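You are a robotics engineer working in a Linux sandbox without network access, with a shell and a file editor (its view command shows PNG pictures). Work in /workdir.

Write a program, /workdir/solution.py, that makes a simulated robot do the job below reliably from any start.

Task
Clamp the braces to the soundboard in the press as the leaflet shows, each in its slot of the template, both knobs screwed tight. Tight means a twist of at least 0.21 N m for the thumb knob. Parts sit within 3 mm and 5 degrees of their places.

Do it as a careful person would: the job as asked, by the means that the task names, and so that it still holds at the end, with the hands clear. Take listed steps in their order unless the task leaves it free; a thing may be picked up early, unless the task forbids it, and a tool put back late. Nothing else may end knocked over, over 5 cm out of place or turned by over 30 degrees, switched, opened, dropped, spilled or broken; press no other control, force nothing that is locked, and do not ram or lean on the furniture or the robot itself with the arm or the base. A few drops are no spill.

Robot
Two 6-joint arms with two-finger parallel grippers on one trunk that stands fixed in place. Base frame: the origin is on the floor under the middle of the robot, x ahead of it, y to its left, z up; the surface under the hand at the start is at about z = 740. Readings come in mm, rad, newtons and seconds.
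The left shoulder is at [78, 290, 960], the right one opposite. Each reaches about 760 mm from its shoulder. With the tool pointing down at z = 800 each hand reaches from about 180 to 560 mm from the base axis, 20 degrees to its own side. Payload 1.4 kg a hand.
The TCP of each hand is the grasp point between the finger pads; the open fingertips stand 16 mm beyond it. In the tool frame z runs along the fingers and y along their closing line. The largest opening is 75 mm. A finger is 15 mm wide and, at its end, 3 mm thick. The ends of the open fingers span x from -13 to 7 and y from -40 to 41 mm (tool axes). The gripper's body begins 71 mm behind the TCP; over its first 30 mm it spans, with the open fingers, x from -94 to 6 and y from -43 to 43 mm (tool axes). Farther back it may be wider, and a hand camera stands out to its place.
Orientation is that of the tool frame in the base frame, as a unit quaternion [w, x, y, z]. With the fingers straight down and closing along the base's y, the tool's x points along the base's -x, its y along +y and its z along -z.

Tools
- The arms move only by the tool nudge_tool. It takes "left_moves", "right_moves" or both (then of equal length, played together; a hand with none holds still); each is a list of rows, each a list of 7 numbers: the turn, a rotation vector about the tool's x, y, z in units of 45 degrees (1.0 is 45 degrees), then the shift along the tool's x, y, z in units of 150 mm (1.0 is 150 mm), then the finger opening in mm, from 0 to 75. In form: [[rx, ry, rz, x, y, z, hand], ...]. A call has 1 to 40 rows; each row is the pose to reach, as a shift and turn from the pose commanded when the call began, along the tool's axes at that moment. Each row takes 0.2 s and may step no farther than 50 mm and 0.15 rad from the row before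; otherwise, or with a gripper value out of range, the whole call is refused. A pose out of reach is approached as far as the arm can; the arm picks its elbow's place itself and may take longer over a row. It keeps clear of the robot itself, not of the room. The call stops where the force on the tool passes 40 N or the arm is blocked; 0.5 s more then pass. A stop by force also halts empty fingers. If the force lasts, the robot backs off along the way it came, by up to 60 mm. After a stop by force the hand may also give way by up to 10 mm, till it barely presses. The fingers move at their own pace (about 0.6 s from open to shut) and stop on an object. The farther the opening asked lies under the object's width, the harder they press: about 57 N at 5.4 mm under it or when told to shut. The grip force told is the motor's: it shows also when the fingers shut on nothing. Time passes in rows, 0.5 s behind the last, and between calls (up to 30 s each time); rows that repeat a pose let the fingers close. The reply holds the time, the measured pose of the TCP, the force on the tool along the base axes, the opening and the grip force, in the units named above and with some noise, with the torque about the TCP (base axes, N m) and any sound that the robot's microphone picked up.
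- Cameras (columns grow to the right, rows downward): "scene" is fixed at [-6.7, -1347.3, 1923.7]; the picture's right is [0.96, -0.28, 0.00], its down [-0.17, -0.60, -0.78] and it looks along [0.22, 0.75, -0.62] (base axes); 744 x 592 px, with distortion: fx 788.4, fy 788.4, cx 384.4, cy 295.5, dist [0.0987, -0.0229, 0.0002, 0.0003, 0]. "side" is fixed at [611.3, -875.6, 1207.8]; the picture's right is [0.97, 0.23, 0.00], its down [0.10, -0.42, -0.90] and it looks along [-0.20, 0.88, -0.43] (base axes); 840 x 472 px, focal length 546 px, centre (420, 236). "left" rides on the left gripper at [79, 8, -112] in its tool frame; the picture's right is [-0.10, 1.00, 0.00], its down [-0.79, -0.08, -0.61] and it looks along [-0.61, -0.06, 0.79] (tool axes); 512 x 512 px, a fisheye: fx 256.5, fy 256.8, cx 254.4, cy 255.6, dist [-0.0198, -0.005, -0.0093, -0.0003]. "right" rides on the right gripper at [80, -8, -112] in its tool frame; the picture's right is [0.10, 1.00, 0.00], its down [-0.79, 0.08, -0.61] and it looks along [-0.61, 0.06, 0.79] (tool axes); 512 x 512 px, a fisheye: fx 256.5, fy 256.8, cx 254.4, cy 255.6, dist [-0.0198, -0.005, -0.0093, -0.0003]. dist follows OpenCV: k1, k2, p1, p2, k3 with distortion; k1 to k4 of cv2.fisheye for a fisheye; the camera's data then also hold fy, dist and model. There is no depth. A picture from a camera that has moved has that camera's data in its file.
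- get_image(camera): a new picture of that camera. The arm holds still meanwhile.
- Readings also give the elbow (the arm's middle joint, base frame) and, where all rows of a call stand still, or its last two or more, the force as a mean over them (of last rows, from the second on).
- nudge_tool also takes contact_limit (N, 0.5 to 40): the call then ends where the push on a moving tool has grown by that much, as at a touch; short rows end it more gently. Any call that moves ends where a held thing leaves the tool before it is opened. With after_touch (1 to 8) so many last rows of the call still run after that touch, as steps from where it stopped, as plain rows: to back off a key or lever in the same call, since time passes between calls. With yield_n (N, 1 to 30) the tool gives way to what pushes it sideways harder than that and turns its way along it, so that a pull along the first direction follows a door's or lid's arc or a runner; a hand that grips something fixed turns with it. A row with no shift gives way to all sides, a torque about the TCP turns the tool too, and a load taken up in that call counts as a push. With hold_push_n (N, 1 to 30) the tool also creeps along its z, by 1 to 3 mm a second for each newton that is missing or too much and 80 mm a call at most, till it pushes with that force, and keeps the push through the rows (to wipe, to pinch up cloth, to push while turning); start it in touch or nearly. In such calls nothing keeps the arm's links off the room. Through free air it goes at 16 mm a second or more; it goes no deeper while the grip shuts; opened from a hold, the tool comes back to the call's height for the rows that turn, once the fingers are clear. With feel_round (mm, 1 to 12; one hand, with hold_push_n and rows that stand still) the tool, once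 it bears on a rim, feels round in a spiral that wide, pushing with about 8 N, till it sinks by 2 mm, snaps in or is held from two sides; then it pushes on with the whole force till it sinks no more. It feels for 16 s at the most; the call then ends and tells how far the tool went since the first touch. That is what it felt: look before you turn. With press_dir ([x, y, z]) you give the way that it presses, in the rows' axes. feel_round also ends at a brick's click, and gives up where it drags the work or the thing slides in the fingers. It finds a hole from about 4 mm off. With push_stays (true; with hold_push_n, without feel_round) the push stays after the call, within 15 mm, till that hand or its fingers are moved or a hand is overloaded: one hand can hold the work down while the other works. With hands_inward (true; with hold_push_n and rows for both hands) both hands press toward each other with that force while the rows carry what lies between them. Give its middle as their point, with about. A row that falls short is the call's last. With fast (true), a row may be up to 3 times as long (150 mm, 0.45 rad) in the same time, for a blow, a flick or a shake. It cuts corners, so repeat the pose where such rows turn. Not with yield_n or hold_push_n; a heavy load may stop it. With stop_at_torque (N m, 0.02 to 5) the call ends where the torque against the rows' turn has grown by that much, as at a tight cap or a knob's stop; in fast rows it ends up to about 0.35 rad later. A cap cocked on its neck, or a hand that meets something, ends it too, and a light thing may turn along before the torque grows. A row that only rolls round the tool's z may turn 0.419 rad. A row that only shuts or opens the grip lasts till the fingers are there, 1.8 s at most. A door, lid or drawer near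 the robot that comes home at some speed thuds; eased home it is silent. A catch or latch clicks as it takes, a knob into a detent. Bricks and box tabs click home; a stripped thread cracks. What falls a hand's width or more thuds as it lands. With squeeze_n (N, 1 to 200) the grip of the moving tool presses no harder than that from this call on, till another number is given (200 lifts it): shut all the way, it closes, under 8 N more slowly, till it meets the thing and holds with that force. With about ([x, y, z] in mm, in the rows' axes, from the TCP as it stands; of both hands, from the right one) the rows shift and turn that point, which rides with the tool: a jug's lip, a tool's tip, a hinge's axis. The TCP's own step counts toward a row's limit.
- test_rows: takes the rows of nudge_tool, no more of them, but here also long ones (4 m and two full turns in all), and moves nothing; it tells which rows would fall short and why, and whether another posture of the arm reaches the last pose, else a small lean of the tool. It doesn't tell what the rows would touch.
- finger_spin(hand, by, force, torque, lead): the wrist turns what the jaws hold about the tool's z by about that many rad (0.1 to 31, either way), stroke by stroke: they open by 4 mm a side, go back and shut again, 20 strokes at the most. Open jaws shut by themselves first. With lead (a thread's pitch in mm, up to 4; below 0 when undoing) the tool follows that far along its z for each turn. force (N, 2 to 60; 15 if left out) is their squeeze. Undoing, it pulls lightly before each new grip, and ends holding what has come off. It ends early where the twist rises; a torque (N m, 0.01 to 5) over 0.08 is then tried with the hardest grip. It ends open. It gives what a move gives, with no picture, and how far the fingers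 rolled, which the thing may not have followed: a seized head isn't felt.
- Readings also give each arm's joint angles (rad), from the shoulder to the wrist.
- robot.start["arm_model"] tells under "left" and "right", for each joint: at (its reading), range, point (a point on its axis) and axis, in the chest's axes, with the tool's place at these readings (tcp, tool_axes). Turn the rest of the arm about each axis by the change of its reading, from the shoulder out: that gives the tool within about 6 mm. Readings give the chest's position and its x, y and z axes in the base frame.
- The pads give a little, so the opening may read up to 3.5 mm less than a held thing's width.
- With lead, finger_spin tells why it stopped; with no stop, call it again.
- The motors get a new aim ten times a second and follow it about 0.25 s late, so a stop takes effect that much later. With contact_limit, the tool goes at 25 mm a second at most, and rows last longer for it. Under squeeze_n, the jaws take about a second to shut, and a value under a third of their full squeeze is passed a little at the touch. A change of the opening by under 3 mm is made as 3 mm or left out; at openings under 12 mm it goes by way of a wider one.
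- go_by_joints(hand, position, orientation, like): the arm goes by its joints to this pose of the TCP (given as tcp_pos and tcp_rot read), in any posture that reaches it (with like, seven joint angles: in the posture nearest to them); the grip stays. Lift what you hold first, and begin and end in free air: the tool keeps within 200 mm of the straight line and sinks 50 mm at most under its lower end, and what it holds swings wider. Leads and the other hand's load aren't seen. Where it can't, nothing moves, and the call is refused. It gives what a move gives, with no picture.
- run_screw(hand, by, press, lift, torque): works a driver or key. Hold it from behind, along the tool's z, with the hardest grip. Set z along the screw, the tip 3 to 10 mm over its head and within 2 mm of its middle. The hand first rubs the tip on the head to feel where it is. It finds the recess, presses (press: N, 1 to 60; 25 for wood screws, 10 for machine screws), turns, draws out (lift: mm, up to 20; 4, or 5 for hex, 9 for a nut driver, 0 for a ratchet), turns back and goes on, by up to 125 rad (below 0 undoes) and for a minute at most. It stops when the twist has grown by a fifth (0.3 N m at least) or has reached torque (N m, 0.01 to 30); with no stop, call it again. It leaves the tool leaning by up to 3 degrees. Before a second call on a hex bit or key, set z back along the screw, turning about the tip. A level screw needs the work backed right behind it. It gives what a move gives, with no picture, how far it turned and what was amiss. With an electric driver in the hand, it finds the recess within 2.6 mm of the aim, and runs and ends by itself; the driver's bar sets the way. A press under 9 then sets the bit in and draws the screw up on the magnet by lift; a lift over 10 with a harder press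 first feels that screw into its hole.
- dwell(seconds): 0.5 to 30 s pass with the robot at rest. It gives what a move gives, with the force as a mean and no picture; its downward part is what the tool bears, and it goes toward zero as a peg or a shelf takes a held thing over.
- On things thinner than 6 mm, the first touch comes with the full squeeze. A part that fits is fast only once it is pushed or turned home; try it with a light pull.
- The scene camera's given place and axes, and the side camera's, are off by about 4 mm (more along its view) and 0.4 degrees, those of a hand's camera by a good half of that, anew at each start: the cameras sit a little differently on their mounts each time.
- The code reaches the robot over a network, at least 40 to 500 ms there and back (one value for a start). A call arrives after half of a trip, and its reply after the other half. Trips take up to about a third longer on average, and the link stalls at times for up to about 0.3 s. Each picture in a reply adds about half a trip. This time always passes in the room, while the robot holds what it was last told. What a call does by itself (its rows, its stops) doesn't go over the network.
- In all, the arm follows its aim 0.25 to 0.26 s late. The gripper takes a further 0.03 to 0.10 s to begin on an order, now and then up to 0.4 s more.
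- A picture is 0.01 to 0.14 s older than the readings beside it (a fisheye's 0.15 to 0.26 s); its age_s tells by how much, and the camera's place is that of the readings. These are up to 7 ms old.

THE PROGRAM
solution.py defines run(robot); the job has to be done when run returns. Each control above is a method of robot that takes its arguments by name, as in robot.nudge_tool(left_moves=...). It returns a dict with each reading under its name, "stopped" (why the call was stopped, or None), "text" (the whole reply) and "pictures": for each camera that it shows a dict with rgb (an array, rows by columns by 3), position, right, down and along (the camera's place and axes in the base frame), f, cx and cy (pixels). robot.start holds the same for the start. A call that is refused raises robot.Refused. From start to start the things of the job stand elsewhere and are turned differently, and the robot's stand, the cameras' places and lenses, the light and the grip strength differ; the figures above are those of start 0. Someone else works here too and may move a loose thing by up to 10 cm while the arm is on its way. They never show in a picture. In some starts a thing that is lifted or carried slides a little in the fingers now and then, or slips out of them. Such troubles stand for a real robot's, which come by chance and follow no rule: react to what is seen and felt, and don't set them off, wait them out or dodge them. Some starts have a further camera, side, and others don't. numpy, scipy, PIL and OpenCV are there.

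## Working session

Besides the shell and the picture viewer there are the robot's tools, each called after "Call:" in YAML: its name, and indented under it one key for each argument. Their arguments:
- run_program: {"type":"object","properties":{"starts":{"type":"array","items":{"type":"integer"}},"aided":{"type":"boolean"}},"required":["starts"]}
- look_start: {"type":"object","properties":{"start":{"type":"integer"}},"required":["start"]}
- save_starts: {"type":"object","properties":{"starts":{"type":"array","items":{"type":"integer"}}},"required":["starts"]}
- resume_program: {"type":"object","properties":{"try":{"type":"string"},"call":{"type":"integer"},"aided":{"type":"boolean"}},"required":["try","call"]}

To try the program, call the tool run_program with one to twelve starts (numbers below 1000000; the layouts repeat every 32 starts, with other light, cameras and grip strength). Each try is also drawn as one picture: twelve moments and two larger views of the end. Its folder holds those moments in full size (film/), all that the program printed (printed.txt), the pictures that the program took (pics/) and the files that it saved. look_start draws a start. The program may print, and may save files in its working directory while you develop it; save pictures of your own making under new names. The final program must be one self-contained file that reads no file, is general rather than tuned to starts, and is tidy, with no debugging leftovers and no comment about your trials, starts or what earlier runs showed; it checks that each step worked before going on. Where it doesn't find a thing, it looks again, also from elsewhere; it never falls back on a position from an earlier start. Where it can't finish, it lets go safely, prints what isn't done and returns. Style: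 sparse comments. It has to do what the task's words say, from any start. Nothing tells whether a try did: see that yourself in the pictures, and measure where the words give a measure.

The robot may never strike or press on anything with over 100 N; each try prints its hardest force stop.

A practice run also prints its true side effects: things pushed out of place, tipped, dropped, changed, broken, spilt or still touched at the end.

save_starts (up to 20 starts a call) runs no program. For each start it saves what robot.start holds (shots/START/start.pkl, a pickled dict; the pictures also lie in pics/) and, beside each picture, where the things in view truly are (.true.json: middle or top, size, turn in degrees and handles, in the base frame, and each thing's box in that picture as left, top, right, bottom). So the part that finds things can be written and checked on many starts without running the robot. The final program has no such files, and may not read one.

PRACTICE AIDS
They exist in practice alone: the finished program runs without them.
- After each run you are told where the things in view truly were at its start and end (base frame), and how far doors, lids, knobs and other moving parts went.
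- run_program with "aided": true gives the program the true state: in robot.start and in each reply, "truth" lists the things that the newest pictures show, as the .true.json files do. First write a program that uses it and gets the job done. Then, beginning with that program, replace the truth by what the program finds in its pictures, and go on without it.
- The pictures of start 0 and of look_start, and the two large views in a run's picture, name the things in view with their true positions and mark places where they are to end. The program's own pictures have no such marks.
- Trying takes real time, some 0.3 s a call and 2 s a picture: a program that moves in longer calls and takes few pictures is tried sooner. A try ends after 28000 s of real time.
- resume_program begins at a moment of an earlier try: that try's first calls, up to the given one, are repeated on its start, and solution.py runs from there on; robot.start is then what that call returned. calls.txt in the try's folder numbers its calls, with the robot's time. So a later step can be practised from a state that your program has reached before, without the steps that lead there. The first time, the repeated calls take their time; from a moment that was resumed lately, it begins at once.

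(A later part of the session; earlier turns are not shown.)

```bash
cd /workdir && ls && wc -l src/* dev/* && cat mk.sh && cat src/a_geom.py src/b_vision.py
```

```text
__pycache__
dev
lib.py
mk.sh
pics
runs
shots
solution.py
src
start0
summ.py
t1.py
t10.py
t11.py
t12.py
t13.py
t14.py
t15.py
t2.py
t3.py
t4.py
t5.py
t6.py
t7.py
t8.py
t9.py
v1.png
v2.png
v3.png
   193 src/a_geom.py
   163 src/b_vision.py
   128 src/c_shapes.py
   210 src/d_arm.py
    71 src/e_find.py
   125 src/f_bench.py
   473 dev/armdata.pkl
    57 dev/d.py
    25 dev/e.py
    35 dev/ex1.py
    54 dev/ex2.py
    41 dev/ex3.py
    35 dev/ex4.py
    81 dev/explore_base.py
    61 dev/hook.py
    84 dev/kin.py
     0 dev/masks75.pkl
     1 dev/mount.pkl
    69 dev/parts_ba.pkl
    20 dev/plot.py
   190 dev/press_ba.pkl
   211 dev/vis.py
    36 dev/x1.py
  2363 total
#!/bin/bash
cd /workdir; if [ -n "$1" ]; then cat src/*.py dev/hook.py dev/$1.py > solution.py; else cat src/*.py > solution.py; fi; python3 -m py_compile solution.py && wc -l solution.py
"""Clamps the braces to the soundboard in the press, guided by the two hand cameras."""
import itertools

import cv2
import numpy as np
from scipy.interpolate import CubicSpline
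from scipy.spatial.transform import Rotation

DEG = np.pi / 180
TABLE = 740.0
UP = np.array([0.0, 0.0, 1.0])


class Trouble(Exception):
    """A step that did not work out."""


# Geometry

def unit(v):
    v = np.asarray(v, float)
    return v / np.linalg.norm(v, axis=-1, keepdims=True)


def rot(v):
    return cv2.Rodrigues(np.array(v, float))[0]


def rvec(R):
    return Rotation.from_matrix(R).as_rotvec()


def rx(a):
    c, s = np.cos(a), np.sin(a)
    return np.array([[1, 0, 0], [0, c, -s], [0, s, c]])


def ry(a):
    c, s = np.cos(a), np.sin(a)
    return np.array([[c, 0, s], [0, 1, 0], [-s, 0, c]])


def rz(a):
    c, s = np.cos(a), np.sin(a)
    return np.array([[c, -s, 0], [s, c, 0], [0, 0, 1]])


def pose(R=None, p=(0, 0, 0)):
    T = np.eye(4)
    if R is not None:
        T[:3, :3] = R
    T[:3, 3] = p
    return T


def shift(x=0.0, y=0.0, z=0.0):
    return pose(None, (x, y, z))


def flat(x=0.0, y=0.0, z=0.0, yaw=0.0):
    return pose(rz(yaw), (x, y, z))


def yaw_of(T):
    return np.arctan2(T[1, 0], T[0, 0])


def tilt_of(T):
    return np.arccos(np.clip(T[2, 2], -1, 1))


def inv(T):
    return pose(T[:3, :3].T, -T[:3, :3].T @ T[:3, 3])


def apply(T, P):
    return np.asarray(P, float) @ T[:3, :3].T + T[:3, 3]


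def twist(x):
    return pose(rot(x[:3]), x[3:6])


def untwist(T):
    return np.r_[rvec(T[:3, :3]), T[:3, 3]]


def adjoint(T):
    """Carries a twist from the frame T to the frame that T is given in."""
    R, p = T[:3, :3], T[:3, 3]
    A = np.zeros((6, 6))
    A[:3, :3] = A[3:, 3:] = R
    A[3:, :3] = np.array([[0, -p[2], p[1]], [p[2], 0, -p[0]], [-p[1], p[0], 0]]) @ R
    return A


def spread(turn, move):
    """Covariance of a twist from deviations in degrees and mm."""
    return np.diag(np.r_[np.ones(3) * turn * DEG, np.ones(3) * move] ** 2)


def carried(cov, T):
    A = adjoint(T)
    return A @ cov @ A.T


def apart(A, B):
    return float(np.linalg.norm(A[:2, 3] - B[:2, 3]))


def rect(a, b, x=0.0, y=0.0, turn=0.0):
    return np.array([[-a, -b], [a, -b], [a, b], [-a, b]]) / 2 @ rz(turn)[:2, :2].T + [x, y]


def circle(r, x=0.0, y=0.0, n=48):
    a = np.arange(n) * 2 * np.pi / n
    return np.c_[x + r * np.cos(a), y + r * np.sin(a)]


def lifted(poly, z):
    return np.c_[poly, np.full(len(poly), z)]


def resample(poly, step, gap=0.0):
    """Points along a closed polygon with their tangents, kept a gap away from its corners."""
    d = np.roll(poly, -1, 0) - poly
    seg = np.linalg.norm(d, axis=1)
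    a, tan, seg = poly[seg > 1e-6], unit(d[seg > 1e-6]), seg[seg > 1e-6]
    ends = np.r_[0, np.cumsum(seg)]
    n = max(1, round(ends[-1] / step))
    s = (np.arange(n) + .5) * ends[-1] / n
    sharp = ends[:-1][(tan * np.roll(tan, 1, 0)).sum(1) < .8]
    if gap and len(sharp):
        s = s[np.abs(s[:, None] - np.r_[sharp, sharp + ends[-1]]).min(1) > gap]
    i = np.searchsorted(ends, s) - 1
    return a[i] + tan[i] * (s - ends[i])[:, None], tan[i]


# Arm kinematics

SIDE = {'left': 1, 'right': -1}
SHOULDER = {hand: np.array([60.0, 300.0 * side, 960.0]) for hand, side in SIDE.items()}
UPPER, FORE, WRIST = 264.0, float(np.hypot(245, 60)), 74.0
CRANK = float(np.arctan2(60, 245))
TOOL = np.array([44.0, 0.0, 166.3])
Q_MIN = np.array([-2.583, -1.536, 0.035, -1.536, 0.035, -2.059]) + .02
Q_MAX = np.array([3.019, 2.059, 3.054, 1.536, 3.107, 2.059]) - .02
Q_MIN[2] = CRANK + .12
DOWN = np.diag([-1.0, 1.0, -1.0])


def chain(hand, q):
    """Tool pose, joint points and joint axes for six joint angles."""
    s = SIDE[hand]
    R = rz(-s * q[0])
    p0 = SHOULDER[hand]
    p1 = p0 + R[:, 0] * 20
    y = R[:, 1]
    R = R @ ry(q[1])
    p2 = p1 + R[:, 2] * UPPER
    R = R @ ry(q[2] - np.pi / 2)
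    p3 = p2 + R @ [245, 0, 60]
    R = R @ ry(q[3] - np.pi / 2)
    p4 = p3 - R[:, 2] * WRIST
    roll = s * R[:, 0]
    R = R @ rx(s * (q[4] - np.pi / 2))
    spin = s * R[:, 2]
    R = R @ rz(s * q[5]) @ DOWN
    return pose(R, p4 + R @ TOOL), np.array([p0, p1, p2, p3, p4, p4]), np.array([-s * UP, y, y, y, roll, spin])


def joints(hand, T):
    """Joint angles for tool poses (any leading axes), and the mm of stretch that the arm has left."""
    s = SIDE[hand]
    R = T[..., :3, :3]
    w = T[..., :3, 3] - R @ TOOL - SHOULDER[hand]
    a = np.arctan2(w[..., 1], w[..., 0])
    c, n = np.cos(a)[..., None], np.sin(a)[..., None]
    out, across = c * R[..., 0, :] + n * R[..., 1, :], c * R[..., 1, :] - n * R[..., 0, :]
    pitch = np.arctan2(-out[..., 2], -R[..., 2, 2])
    roll = np.arcsin(np.clip(across[..., 2], -1, 1))
    spin = np.arctan2(-across[..., 0], across[..., 1])
    u = np.hypot(w[..., 0], w[..., 1]) - 20 + WRIST * np.sin(pitch)
    v = w[..., 2] + WRIST * np.cos(pitch)
    d = np.hypot(u, v)
    bend = np.arccos(np.clip((d * d - UPPER ** 2 - FORE ** 2) / (2 * UPPER * FORE), -1, np.cos(.12)))
    lift = np.arctan2(u, v) - np.arctan2(FORE * np.sin(bend), UPPER + FORE * np.cos(bend))
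    q = [-s * a, lift, bend + CRANK, pitch + np.pi - lift - bend - CRANK, np.pi / 2 + s * roll, s * spin]
    return np.stack(q, -1), UPPER + FORE - d


def screws(points, axes):
    return np.vstack([axes.T, np.cross(points, axes).T])


# Pictures and edges

class Picture:
    """A fisheye picture. T is the camera's pose, cov its uncertainty, free the pixels that are not covered."""

    def __init__(self, data):
        self.img = np.ascontiguousarray(data['rgb'], np.float32)
        self.f = np.array([data['f'], data['fy']], float)
        self.c = np.array([data['cx'], data['cy']], float)
        self.k = np.array(data['dist'], float)
        h, w = self.img.shape[:2]
        self.free = (np.hypot(*np.meshgrid(np.arange(w) - self.c[0], np.arange(h) - self.c[1])) < 1.02 * self.f[0]).astype(np.uint8)
        self.T, self.cov = np.eye(4), np.zeros((6, 6))

    def stretch(self, angle):
        u, k = np.minimum(angle, 1.3) ** 2, self.k
        return 1 + u * (k[0] + u * (k[1] + u * (k[2] + u * k[3])))

    def lens(self, P):
        r = np.hypot(P[:, 0], P[:, 1]) + 1e-9
        angle = np.arctan2(r, P[:, 2])
        return P[:, :2] * (angle * self.stretch(angle) / r)[:, None] * self.f + self.c

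    def project(self, P):
        return self.lens(apply(inv(self.T), np.reshape(P, (-1, 3))))

    def on_plane(self, uv, z):
        d = (np.reshape(uv, (-1, 2)) - self.c) / self.f
        angle = r = np.hypot(d[:, 0], d[:, 1]) + 1e-9
        for _ in range(5):
            angle = r / self.stretch(angle)
        ray = np.c_[d * (np.sin(angle) / r)[:, None], np.cos(angle)] @ self.T[:3, :3].T
        return self.T[:3, 3] + ray * ((z - self.T[2, 3]) / np.minimum(ray[:, 2], -1e-3))[:, None]

    def sample(self, uv, img=None, mode=cv2.INTER_LINEAR):
        uv = np.asarray(uv, np.float32)
        return cv2.remap(self.img if img is None else img, uv[..., 0], uv[..., 1], mode)

    def ortho(self, T, xs, ys):
        """Colours on a grid in the plane of T, and where they are seen."""
        X, Y = np.meshgrid(xs, ys)
        uv = self.project(apply(T, np.c_[X.ravel(), Y.ravel(), np.zeros(X.size)])).reshape(*X.shape, 2)
        return self.sample(uv), self.sample(uv, self.free, cv2.INTER_NEAREST) > 0

    def shadow(self, lumps, C, grow=0):
        """The pixels covered by convex lumps of points that lie at C in the camera's frame."""
        mask = np.zeros_like(self.free)
        for points in lumps:
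            uv = np.clip(self.lens(apply(C, points)), -900, 1400)
            cv2.fillConvexPoly(mask, cv2.convexHull(np.round(uv * 8).astype(np.int32)), 1, shift=3)
        return cv2.dilate(mask, cv2.getStructuringElement(cv2.MORPH_ELLIPSE, (2 * grow + 1,) * 2))

    def without(self, mask):
        pic = object.__new__(Picture)
        pic.__dict__.update(self.__dict__, free=self.free & (mask == 0))
        return pic


class Edges:
    """Points on a body's edges: place, tangent, the normals of both faces, colour step and kind."""
    OUTLINE, MARK, LINE = range(3)

    def __init__(self, P, T, N1, N2, w, kind):
        self.P, self.T, self.N1, self.N2, self.w = (np.broadcast_to(np.asarray(a, float), (len(P), 3)) for a in (P, T, N1, N2, w))
        self.kind = np.broadcast_to(kind, len(P))

    def fields(self):
        return self.P, self.T, self.N1, self.N2, self.w, self.kind

    def __add__(self, other):
        return Edges(*map(np.concatenate, zip(self.fields(), other.fields())))

    def __getitem__(self, keep):
        return Edges(*(a[keep] for a in self.fields()))

    def raised(self, z):
        return Edges(self.P + UP * z, *self.fields()[1:])


def ring(poly, z, w, kind=Edges.MARK, step=3.0, up=1.0):
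    """Edges along a level polygon that has its matter on the left."""
    p, t = resample(poly, step, 1.0)
    return Edges(lifted(p, z), lifted(t, 0), UP * up, lifted(t[:, ::-1] * [1, -1], 0), w, kind)


def prism(poly, z0, z1, w, step=3.0):
    return ring(poly, z1, w, Edges.OUTLINE, step) + ring(poly, z0, w, Edges.OUTLINE, step, -1.0)


def stroke(a, b, n, facing, out, w, kind=Edges.MARK):
    return Edges(np.linspace(a, b, n), unit(np.subtract(b, a)), facing, out, w, kind)


def block(a, b, z0, z1, w, step=2.0):
    edges = prism(rect(a, b), z0, z1, w, step)
    for x, y in rect(a, b):
        n = max(2, round((z1 - z0) / step) - 1)
        edges += stroke((x, y, z0 + 1.5), (x, y, z1 - 1.5), n, (np.sign(x), 0, 0), (0, np.sign(y), 0), w, Edges.OUTLINE)
    return edges


def locate(pic, E, C):
    """Indices, pixels, outward normals and pose derivatives of the edges that face the camera."""
    eye = inv(C)[:3, 3] - E.P
    one, two = (eye * E.N1).sum(1) > 0, (eye * E.N2).sum(1) > 0
    X = apply(C, E.P)
    uv = pic.lens(X)
    free = pic.sample(uv[None], pic.free, cv2.INTER_NEAREST)[0] > 0
    idx = np.flatnonzero(np.where(E.kind == Edges.OUTLINE, one != two, one) & free)
    X, uv = X[idx], uv[idx]
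    D = np.stack([(pic.lens(X + e) - uv) / .01 for e in np.eye(3) * .01], 2) @ C[:3, :3]
    n = unit(np.einsum('nij,nj->ni', D, E.T[idx])[:, ::-1] * [1, -1] + 1e-12)
    g = np.einsum('ni,nij->nj', n, D)
    out = E.N2[idx] + E.N1[idx] * (E.kind[idx] == Edges.OUTLINE)[:, None]
    sign = np.where((g * out).sum(1) < 0, -1.0, 1.0)[:, None]
    return idx, uv, n * sign, np.c_[np.cross(E.P[idx], g), g] * sign


def find_edges(pic, uv, n, w, line, reach):
    """Offset along n and strength of the best colour step, or dark line, near each pixel."""
    s = np.arange(-reach - 1.5, reach + 1.6, .5)
    grid = uv[:, None] + s[None, :, None] * n[:, None]
    along = n[:, None, ::-1] * [1, -1]
    v = np.einsum('nsc,nc->ns', sum(pic.sample(grid + k * along) for k in (-1.2, 0, 1.2)) / 3, w)
    v = v[:, :-2] * .25 + v[:, 1:-1] * .5 + v[:, 2:] * .25
    score = np.where(line[:, None], v[:, :-4] + v[:, 4:] - 2 * v[:, 2:-2], (v[:, :-4] + v[:, 1:-3] - v[:, 3:-1] - v[:, 4:]) / 2)
    s = s[3:-3]
    free = pic.sample(grid[:, 3:-3], pic.free, cv2.INTER_NEAREST) > 0
    peak = np.zeros_like(free)
    peak[:, 1:-1] = (score[:, 1:-1] >= score[:, :-2]) & (score[:, 1:-1] > score[:, 2:]) & free[:, :-2] & free[:, 2:]
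    i = np.arange(len(uv))
    j = np.clip((np.where(peak, score, 0) * np.exp(-(s / reach) ** 2)).argmax(1), 1, len(s) - 2)
    a, b, c = score[i, j - 1], score[i, j], score[i, j + 1]
    return s[j] + .25 * np.clip((a - c) / np.minimum(a - 2 * b + c, -1e-6), -1, 1), np.where(peak[i, j], b, 0)


class Fit:
    """A body's pose C in the camera's frame, found from its edges; cov is the doubt about the guess, in the body's frame."""

    def __init__(self, pic, E, guess, cov, reach=None):
        self.C, self.info, self.cov, self.good, self.share = guess, np.zeros((6, 6)), cov, 0, 0.0
        prior = np.linalg.inv(cov)
        idx, uv, n, J = locate(pic, E, guess)
        if len(idx) < 8:
            return
        if reach is None:
            reach = min(36, 2.5 * np.sqrt(np.einsum('ni,ij,nj->n', J, cov, J).mean()))
        for reach in [r for r in (36, 25, 16, 10, 6, 4) if r < reach * 1.3] + [3, 2]:
            idx, uv, n, J = locate(pic, E, self.C)
            if len(idx) < 8:
                return
            off, strength = find_edges(pic, uv, n, E.w[idx], E.kind[idx] == Edges.LINE, reach)
            so_far, x = untwist(inv(guess) @ self.C), np.zeros(6)
            for soft in (reach * .6, reach * .3, reach * .2, max(reach * .12, .4)):
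                weight = (strength > 3) / (1 + ((off - J @ x) / soft) ** 2) ** 2 / max(soft, .7) ** 2
                info = (J.T * weight) @ J
                x = np.linalg.solve(info + prior, (J.T * weight) @ off - prior @ so_far)
            self.C = self.C @ twist(x)
        good = (strength > 3) & (np.abs(off - J @ x) < .8)
        self.info, self.cov = info, np.linalg.inv(info + prior)
        self.good, self.share = int(good.sum()), float(good.mean())
```

```bash
cd /workdir && cat src/c_shapes.py src/d_arm.py
```

```text
# The gripper

MOUNT = {'left': twist([-0.4965, -0.5479, 1.6022, 79.5, 7.6, -112.1]), 'right': twist([-0.5336, -0.4842, 1.4160, 79.7, -7.8, -112.2])}
FINGER = np.array([[16, -3, 2.6], [6, -12, 4.5], [-12, -29, 8], [-36, -52, 18], [-45, -92, 22], [-71, -92, 25]])  # z, back edge, thickness


def box_points(low, high, step):
    axes = [np.linspace(a, b, max(2, round((b - a) / step) + 1)) for a, b in zip(low, high)]
    P = np.stack(np.meshgrid(*axes), -1).reshape(-1, 3)
    return P[(np.isclose(P, low) | np.isclose(P, high)).any(1)]


def finger_lumps(width):
    lumps = []
    for side in (1, -1):
        for a, b in zip(FINGER, FINGER[1:]):
            levels = np.linspace(a, b, 4)
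            lumps.append(np.array([(x, side * (width / 2 + y), z) for z, back, thick in levels
                                   for x in np.linspace(back, 7, 4) for y in (0, thick)]))
    return lumps


BODY = [box_points((-94, -44, -101), (7, 44, -66), 15), box_points((-75, -30, -190), (-13, 30, -101), 30)]
CAMERA = box_points((66, -22, -138), (98, 22, -107), 15)


def finger_edges(width):
    edges = []
    for side in (1, -1):
        def at(x, y, z):
            return x, side * (width / 2 + y), z
        for a, b, n, out in ((at(6.7, 3.5, 11.5), at(6.7, 7.1, -9), 10, (0, side, 0)), (at(6.7, 11.7, -21.5), at(6.7, 23, -48.5), 10, (0, side, 0)),
                             (at(6.7, .6, 15.2), at(6.7, 1.4, 15.2), 3, UP), (at(-18, 0, -1), at(-38, 1.55, -21.6), 8, (0, -side, 0))):
            edges.append(stroke(a, b, n, (.6, 0, -.8), out, (-.3, -.6, -.1)))
    return sum(edges[1:], edges[0])


def pointing(heading, tilt=0.0, lean=0.0):
    """Tool axes: fingers down with the camera behind, tipped ahead by tilt and to the left by lean."""
    return rz(heading) @ ry(-tilt) @ rx(lean) @ DOWN


# The things

def eared(a, b, r, tip, half, ear_r):
    """Outline of a plate with round corners and an ear at each end."""
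    arc = circle(1, n=24)[:7]
    quarter = np.vstack([[tip - ear_r, half - ear_r] + ear_r * arc, [a, half], [a - r, b - r] + r * arc])
    upper = np.vstack([quarter, quarter[::-1] * [-1, 1]])
    return np.vstack([upper, -upper])


def guitar(inset):
    radii = np.array([118.1, 118.8, 119.4, 118.8, 114.2, 102.8, 85.3, 67.8, 59.8, 56.1, 55.1, 56.1, 59.5, 66.1, 75.0, 86.4, 97.8,
                      107.8, 115.5, 120.8, 122.9, 122.3, 120.6, 119.2, 118.5]) - inset
    radii = np.r_[radii, radii[-2::-1]]
    spline = CubicSpline(np.linspace(0, 240, len(radii)), radii, bc_type='periodic')
    return spline(np.arange(240))[:, None] * circle(1, n=240)


def tabbed(body, tip, half):
    upper = body[body[:, 1] > half + 1.5]
    upper = np.vstack([[tip, half], [upper[0, 0], half], upper, [upper[-1, 0], half], [-tip, half]])
    return np.vstack([upper, upper[::-1] * [1, -1]])


def slices(outline, z0, z1, step=12.0):
    """A plate cut into convex lumps."""
    p = np.vstack([resample(outline, 2.0)[0], outline])
    cuts = np.linspace(p[:, 0].min(), p[:, 0].max(), 2 + int(np.ptp(p[:, 0]) / step))
    strips = [p[(p[:, 0] >= a - 1) & (p[:, 0] <= b + 1)] for a, b in zip(cuts, cuts[1:])]
    return [np.vstack([lifted(s, z0), lifted(s, z1)]) for s in strips]


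class Shape:
    """Edges to fit, lumps that hide what is behind, and boxes (x, y, half length, half width, top) to keep clear of."""

    def __init__(self, name, edges, lumps, boxes, outline, top, holes=()):
        self.name, self.edges, self.lumps, self.boxes = name, edges, lumps, np.array(boxes, float)
        self.outline, self.top, self.holes = outline, top, holes


STUD, STUD_TOP = 131.0, 45.0
WOOD, PALE = (1, -1, 0), (.7, -.3, 0)
SOUND_HOLE = circle(23, 46)
STUD_HOLES = [circle(4.2, STUD), circle(4.2, -STUD)]
SLOTS = {'cross brace': [flat(88, 0, 0, 90 * DEG), flat(10, 0, 0, 90 * DEG)],
         'fan brace': [flat(-45, 0), flat(-45, -34, 0, 7 * DEG), flat(-45, 34, 0, -7 * DEG)],
         'tail block': [flat(-100, 0, 0, 90 * DEG)]}
SIZES = {'cross brace': (88, 9, 16), 'fan brace': (68, 7, 16), 'tail block': (40, 16, 16)}


def press_shape():
    outline = rect(328, 184)
    edges = prism(outline, -20.6, 0, WOOD, 4) + ring(SOUND_HOLE, 0, (-.4, -.2, 0)) + ring(guitar(0), 0, (.4, .3, 0), Edges.LINE)
    boxes = [(0, 0, 164, 92, 0)] + [(s * x, 0, a, b, top) for s in (1, -1) for x, a, b, top in ((STUD, 4, 4, STUD_TOP), (154, 7, 21, 18))]
    return Shape('press', edges, slices(outline, -21, 0, 40), boxes, outline, 0, [SOUND_HOLE])


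def board_shape():
    outline = tabbed(guitar(.3), 144, 14.1)
    edges = prism(outline, 0, 2, PALE) + ring(circle(22.7, 46)[::-1], 2, (.4, .2, 0), step=2.5)
    for hole in STUD_HOLES:
        edges += ring(hole[::-1], 2, (.5, 0, 0), step=1.5)
    return Shape('soundboard', edges, slices(outline, 0, 2), [(0, 0, 120, 85, 2), (0, 0, 144, 14, 2)], outline, 2, [SOUND_HOLE])


def template_shape():
    outline = eared(112, 60, 12.8, 144, 15.2, 5.5)
    holes = [SOUND_HOLE] + [rect(SIZES[name][0] + 1, SIZES[name][1] + 1, *S[:2, 3], yaw_of(S)) for name in SLOTS for S in SLOTS[name]]
    edges = prism(outline, 1.5, 6.5, WOOD)
    for hole in holes + STUD_HOLES:
        edges += prism(hole[::-1], 1.5, 6.5, WOOD, 2.5)
    return Shape('template', edges, slices(outline, 0, 7), [(0, 0, 112, 60, 7), (0, 0, 144, 15, 7)], outline, 7, holes)


def caul_shape():
    outline, haze = eared(117, 50, 12.6, 160, 17, 5), (.8, -.5, .6)
    edges = ring(outline, 8.4, haze) + block(168, 20, 8, 33, (1, -.5, -.5), 3)
    for hole in STUD_HOLES:
        edges += ring(hole[::-1], 8.4, haze, step=1.5)
    boxes = [(0, 0, 117, 50, 8), (0, 0, 160, 17, 8), (0, 0, 84, 10, 34)]
    return Shape('caul', edges, slices(rect(168, 20), 8, 34, 30), boxes, rect(168, 20), 30)


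PRESS, BOARD, TEMPLATE, CAUL = press_shape(), board_shape(), template_shape(), caul_shape()


# The arms

class Model:
    """Where a hand truly is: the read chain with a displaced base, joint offsets, sag, gains and a camera mount."""
    DOUBT = np.r_[np.array([1, 1, 2]) * DEG, 8, 8, 8, np.array([2.5] * 5 + [1, 1, 4, 4] + [.2] * 6 + [.2] * 3) * DEG, .7, .7, .7]
    PLAY = np.array([.13, .04, .04, .06, .13, .13]) * DEG

    def __init__(self, hand):
        self.hand, self.mount = hand, MOUNT[hand]
        self.par, self.cov = np.zeros(len(self.DOUBT)), np.diag(self.DOUBT ** 2)

    def terms(self, q):
        T, p, axes = chain(self.hand, q)
        centres = np.array([(p[1] + p[2]) / 2, (p[2] + p[3]) / 2, p[3], p[4] + 40 * T[:3, 2]])
        masses = np.array([[1.2, 1, .4, 1], [0, 1, .4, 1], [0, 0, 0, 1], [0, 0, 0, 1]]) / 1000
        arms = centres[None] - p[1:5, None]
        load = ((axes[1:5, 1:2] * arms[..., 0] - axes[1:5, 0:1] * arms[..., 1]) * masses).sum(1)
        return np.c_[np.eye(6)[:, 1:], np.eye(6)[:, 1:5] * load, np.diag(q - [0, .8, 1.3, .7, 1.57, 0])]

    def chain(self, q):
        T, p, axes = chain(self.hand, q + self.terms(q) @ self.par[6:-6])
        base = shift(*SHOULDER[self.hand]) @ twist(self.par[:6]) @ shift(*-SHOULDER[self.hand])
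        return base @ T, screws(apply(base, p), axes @ base[:3, :3].T)

    def tool(self, q):
        return self.chain(q)[0]

    def eye(self):
        return self.mount @ twist(self.par[-6:])

    def camera(self, q):
        """The camera's pose, its derivatives by the parameters, and its scatter from play, as twists in the room."""
        T, S = self.chain(q)
        T = T @ self.eye()
        J = np.c_[adjoint(shift(*SHOULDER[self.hand])), S @ self.terms(q), adjoint(T)]
        return T, J, (S * self.PLAY ** 2) @ S.T + carried(spread(.04, .2), T)

    def solve(self, T):
        """The joint readings at which the tool is at T, or as near as the arm gets."""
        q = np.clip(joints(self.hand, T)[0], Q_MIN, Q_MAX)
        for _ in range(3):
            q = np.clip(joints(self.hand, T @ inv(self.tool(q)) @ chain(self.hand, q)[0])[0], Q_MIN, Q_MAX)
        return q


def calibrate(models, views, press):
    """Fits both arms' models and the press's place to views (hand, joints, fit, z); those with a z only tell level and height."""
    n = len(Model.DOUBT)
    prior = np.diag(np.r_[Model.DOUBT, Model.DOUBT, .3, 100, 100] ** -2.0)
    for _ in range(3):
        H, g = prior.copy(), -prior @ np.r_[models['left'].par, models['right'].par, 0, 0, 0]
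        for hand, q, fit, z in views:
            T, J, scatter = models[hand].camera(q)
            seen = T @ fit.C
            X = press if z is None else flat(*seen[:2, 3], z, yaw_of(seen))
            A = adjoint(inv(X))
            cov = A @ scatter @ A.T + np.linalg.inv(fit.info + np.linalg.inv(spread(20, 200)))
            if z is not None:
                cov += spread(np.array([.15, .15, 60]), [500, 500, .6])
            D = np.zeros((6, 2 * n + 3))
            D[:, (0 if hand == 'left' else n):][:, :n] = A @ J
            D[2:5, -3:] = -np.eye(3) * (z is None)
            r, W = untwist(inv(X) @ seen), np.linalg.inv(cov)
            predicted = cov + A @ J @ models[hand].cov @ J.T @ A.T
            W /= max(1, r @ np.linalg.solve(predicted, r) / 20)
            H += D.T @ W @ D
            g -= D.T @ W @ r
        cov = np.linalg.inv(H)
        x = cov @ g
        for hand, at in (('left', 0), ('right', n)):
            models[hand].par += x[at:at + n]
        press = press @ flat(x[-2], x[-1], 0, x[-3])
    cov = np.linalg.inv(H[:-3, :-3])
    models['left'].cov, models['right'].cov = cov[:n, :n], cov[n:, n:]
    return press


class Slipped(Trouble):
    """The fingers no longer hold what they held."""


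class Arm:
    """Moves one arm by its joints and leads each of them past its friction."""
    SCATTER = np.array([.2, .25, .25, .15, .1, .1]) * DEG
    SUBSETS = [np.array(s, bool) for s in itertools.product((0, 1), repeat=6)]

    def __init__(self, robot, hand):
        self.robot, self.hand, self.model = robot, hand, Model(hand)
        self.lead = np.array([[.35, 1.2, 1.0, .7, .7, .75]] * 2) * DEG
        self.opening, self.load, self.fingers = 75.0, None, []
        self.note(robot.start)
        self.aim = self.q.copy()

    def note(self, reply):
        q = np.array(reply[self.hand + '_joint angles'], float)[[0, 1, 3, 4, 5, 6]]
        T, points, axes = chain(self.hand, q)
        J = np.cross(axes, T[:3, 3] - points).T
        miss = reply[self.hand + '_tcp_pos'] - T[:3, 3]
        self.q = q + np.linalg.solve(J.T @ J + np.eye(6) * 300 ** 2, J.T @ miss)
        self.width = float(reply[self.hand + '_width'])

    def tool(self):
        return self.model.tool(self.q)

    def anchor(self):
        """Sets the commanded pose to the present one; only in free air."""
        q = np.clip(self.q, Q_MIN, Q_MAX)
        T = chain(self.hand, q)[0]
        x, y, z, w = Rotation.from_matrix(T[:3, :3]).as_quat().tolist()
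        self.note(self.robot.go_by_joints(hand=self.hand, position=T[:3, 3].tolist(), orientation=[w, x, y, z], like=np.insert(q, 2, 0).tolist()))
        self.aim = q

    def send(self, aims, pace=1.0, **options):
        """Plays joint aims, with rows in between where a step would be too long."""
        path, last = [], self.aim
        for aim in np.clip(aims, Q_MIN, Q_MAX):
            poses = [chain(self.hand, q)[0] for q in np.linspace(last, aim, 5)]
            steps = np.array([untwist(inv(a) @ b) for a, b in zip(poses, poses[1:])])
            n = 4 * max(np.linalg.norm(steps[:, :3], axis=1).max() / .135, np.linalg.norm(steps[:, 3:], axis=1).max() / 44) / pace
            path += list(np.linspace(last, aim, int(n) + 2)[1:])
            last = aim
        while path:
            back, rows = inv(chain(self.hand, self.aim)[0]), []
            for q in path[:40]:
                x = untwist(back @ chain(self.hand, q)[0])
                if np.linalg.norm(x[:3]) > 2.9:
                    break
                rows.append([*(x[:3] / (45 * DEG)).tolist(), *(x[3:] / 150).tolist(), float(self.opening)])
            reply = self.robot.nudge_tool(**{self.hand + '_moves': rows}, **options)
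            self.note(reply)
            self.aim, path = path[len(rows) - 1], path[len(rows):]
            if reply['stopped'] or 'out of reach' in reply['text']:
                self.aim = self.q.copy()
                raise Trouble(f"the {self.hand} arm was stopped: {reply['stopped'] or 'out of reach'}")

    def rest_aim(self, q):
        return q + (self.lead[1] - self.lead[0]) / 2

    def led(self, q, way):
        """The aim that drags the joints to q while they move the given way."""
        return np.where(way > 0, q + self.lead[1], np.where(way < 0, q - self.lead[0], self.rest_aim(q)))

    def follow(self, path, pace=1.0, learn=True):
        """Moves through joint waypoints with the friction taken up beforehand."""
        aims, last = [], self.q
        for q in path:
            way = np.sign(q - last) * (np.abs(q - last) > .02 * DEG)
            aims += [self.led(last + (q - last) * .02, way), self.led(q, way)]
            last = q
        self.send(aims + [aims[-1], self.rest_aim(last)], pace)
        if learn:
            for j in np.flatnonzero(way):
                side = int(way[j] > 0)
                short = (last[j] - self.q[j]) * way[j]
                self.lead[side, j] = np.clip(self.lead[side, j] + np.clip(.6 * short, -.3 * DEG, .4 * DEG), .05 * DEG, 2.8 * DEG)

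    def line(self, T, step=25.0):
        start = self.tool()
        turn, move = rvec(T[:3, :3] @ start[:3, :3].T), T[:3, 3] - start[:3, 3]
        n = 1 + int(max(np.linalg.norm(move) / step, np.linalg.norm(turn) / .2))
        return [self.model.solve(pose(rot(turn * k / n) @ start[:3, :3], start[:3, 3] + move * k / n)) for k in range(1, n + 1)]

    def correction(self, goal, point, weights):
        """The joint step that best brings the tool to a goal at a point, by those joints that are fine enough; and the weighted error."""
        T, S = self.model.chain(self.q)
        at = apply(T, point)
        W = np.asarray(weights, float) / [DEG, DEG, DEG, 1, 1, 1]
        error = W * np.r_[rvec(goal[:3, :3] @ T[:3, :3].T), apply(goal, point) - at]
        J = W[:, None] * (adjoint(shift(*-at)) @ S)
        best = error @ error, np.zeros(6)
        for use in self.SUBSETS[1:]:
            step = np.zeros(6)
            step[use] = np.linalg.solve(J[:, use].T @ J[:, use] + np.eye(use.sum()) * 20, J[:, use].T @ error)
            step = np.clip(self.q + step, Q_MIN, Q_MAX) - self.q
            cost = np.sum((error - J @ step) ** 2) + np.sum((J[:, use] * self.SCATTER[use]) ** 2) * .7
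            best = min(best, (cost, step), key=lambda c: c[0])
        return best[1], float(np.linalg.norm(error))

    def settle(self, goal, within=1.0, point=(0, 0, 12), weights=(.5, .5, .7, 1, 1, .6), tries=6):
        for _ in range(tries):
            step, error = self.correction(goal, point, weights)
            if error < within or not step.any():
                break
            self.follow([self.q + step], .3)

    def grip(self, opening, **options):
        self.opening = float(np.clip(opening, 0, 75))
        self.send([self.aim] * 2, **options)

    def look(self):
        """A picture from this hand's camera, with the gripper masked."""
        pic = Picture(self.robot.get_image(camera=self.hand)['pictures'][self.hand])
        pic.q, pic.hand = self.q.copy(), self.hand
        if self.width > 70 and len(self.fingers) < 7:
            self.learn_mount(pic)
        self.place_camera(pic)
        return pic.without(pic.shadow(finger_lumps(self.width) + BODY, inv(self.model.mount), 2))

    def place_camera(self, pic):
        pic.T, J, scatter = self.model.camera(pic.q)
        pic.cov = J @ self.model.cov @ J.T + scatter

    def learn_mount(self, pic):
        mount = MOUNT[self.hand]
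        fit = Fit(pic, finger_edges(self.width), inv(mount), carried(spread(.2, 1.7), mount))
        if fit.share > .7:
            self.fingers.append(untwist(mount @ fit.C))
            self.model.mount = inv(twist(np.median(self.fingers, 0))) @ mount
```

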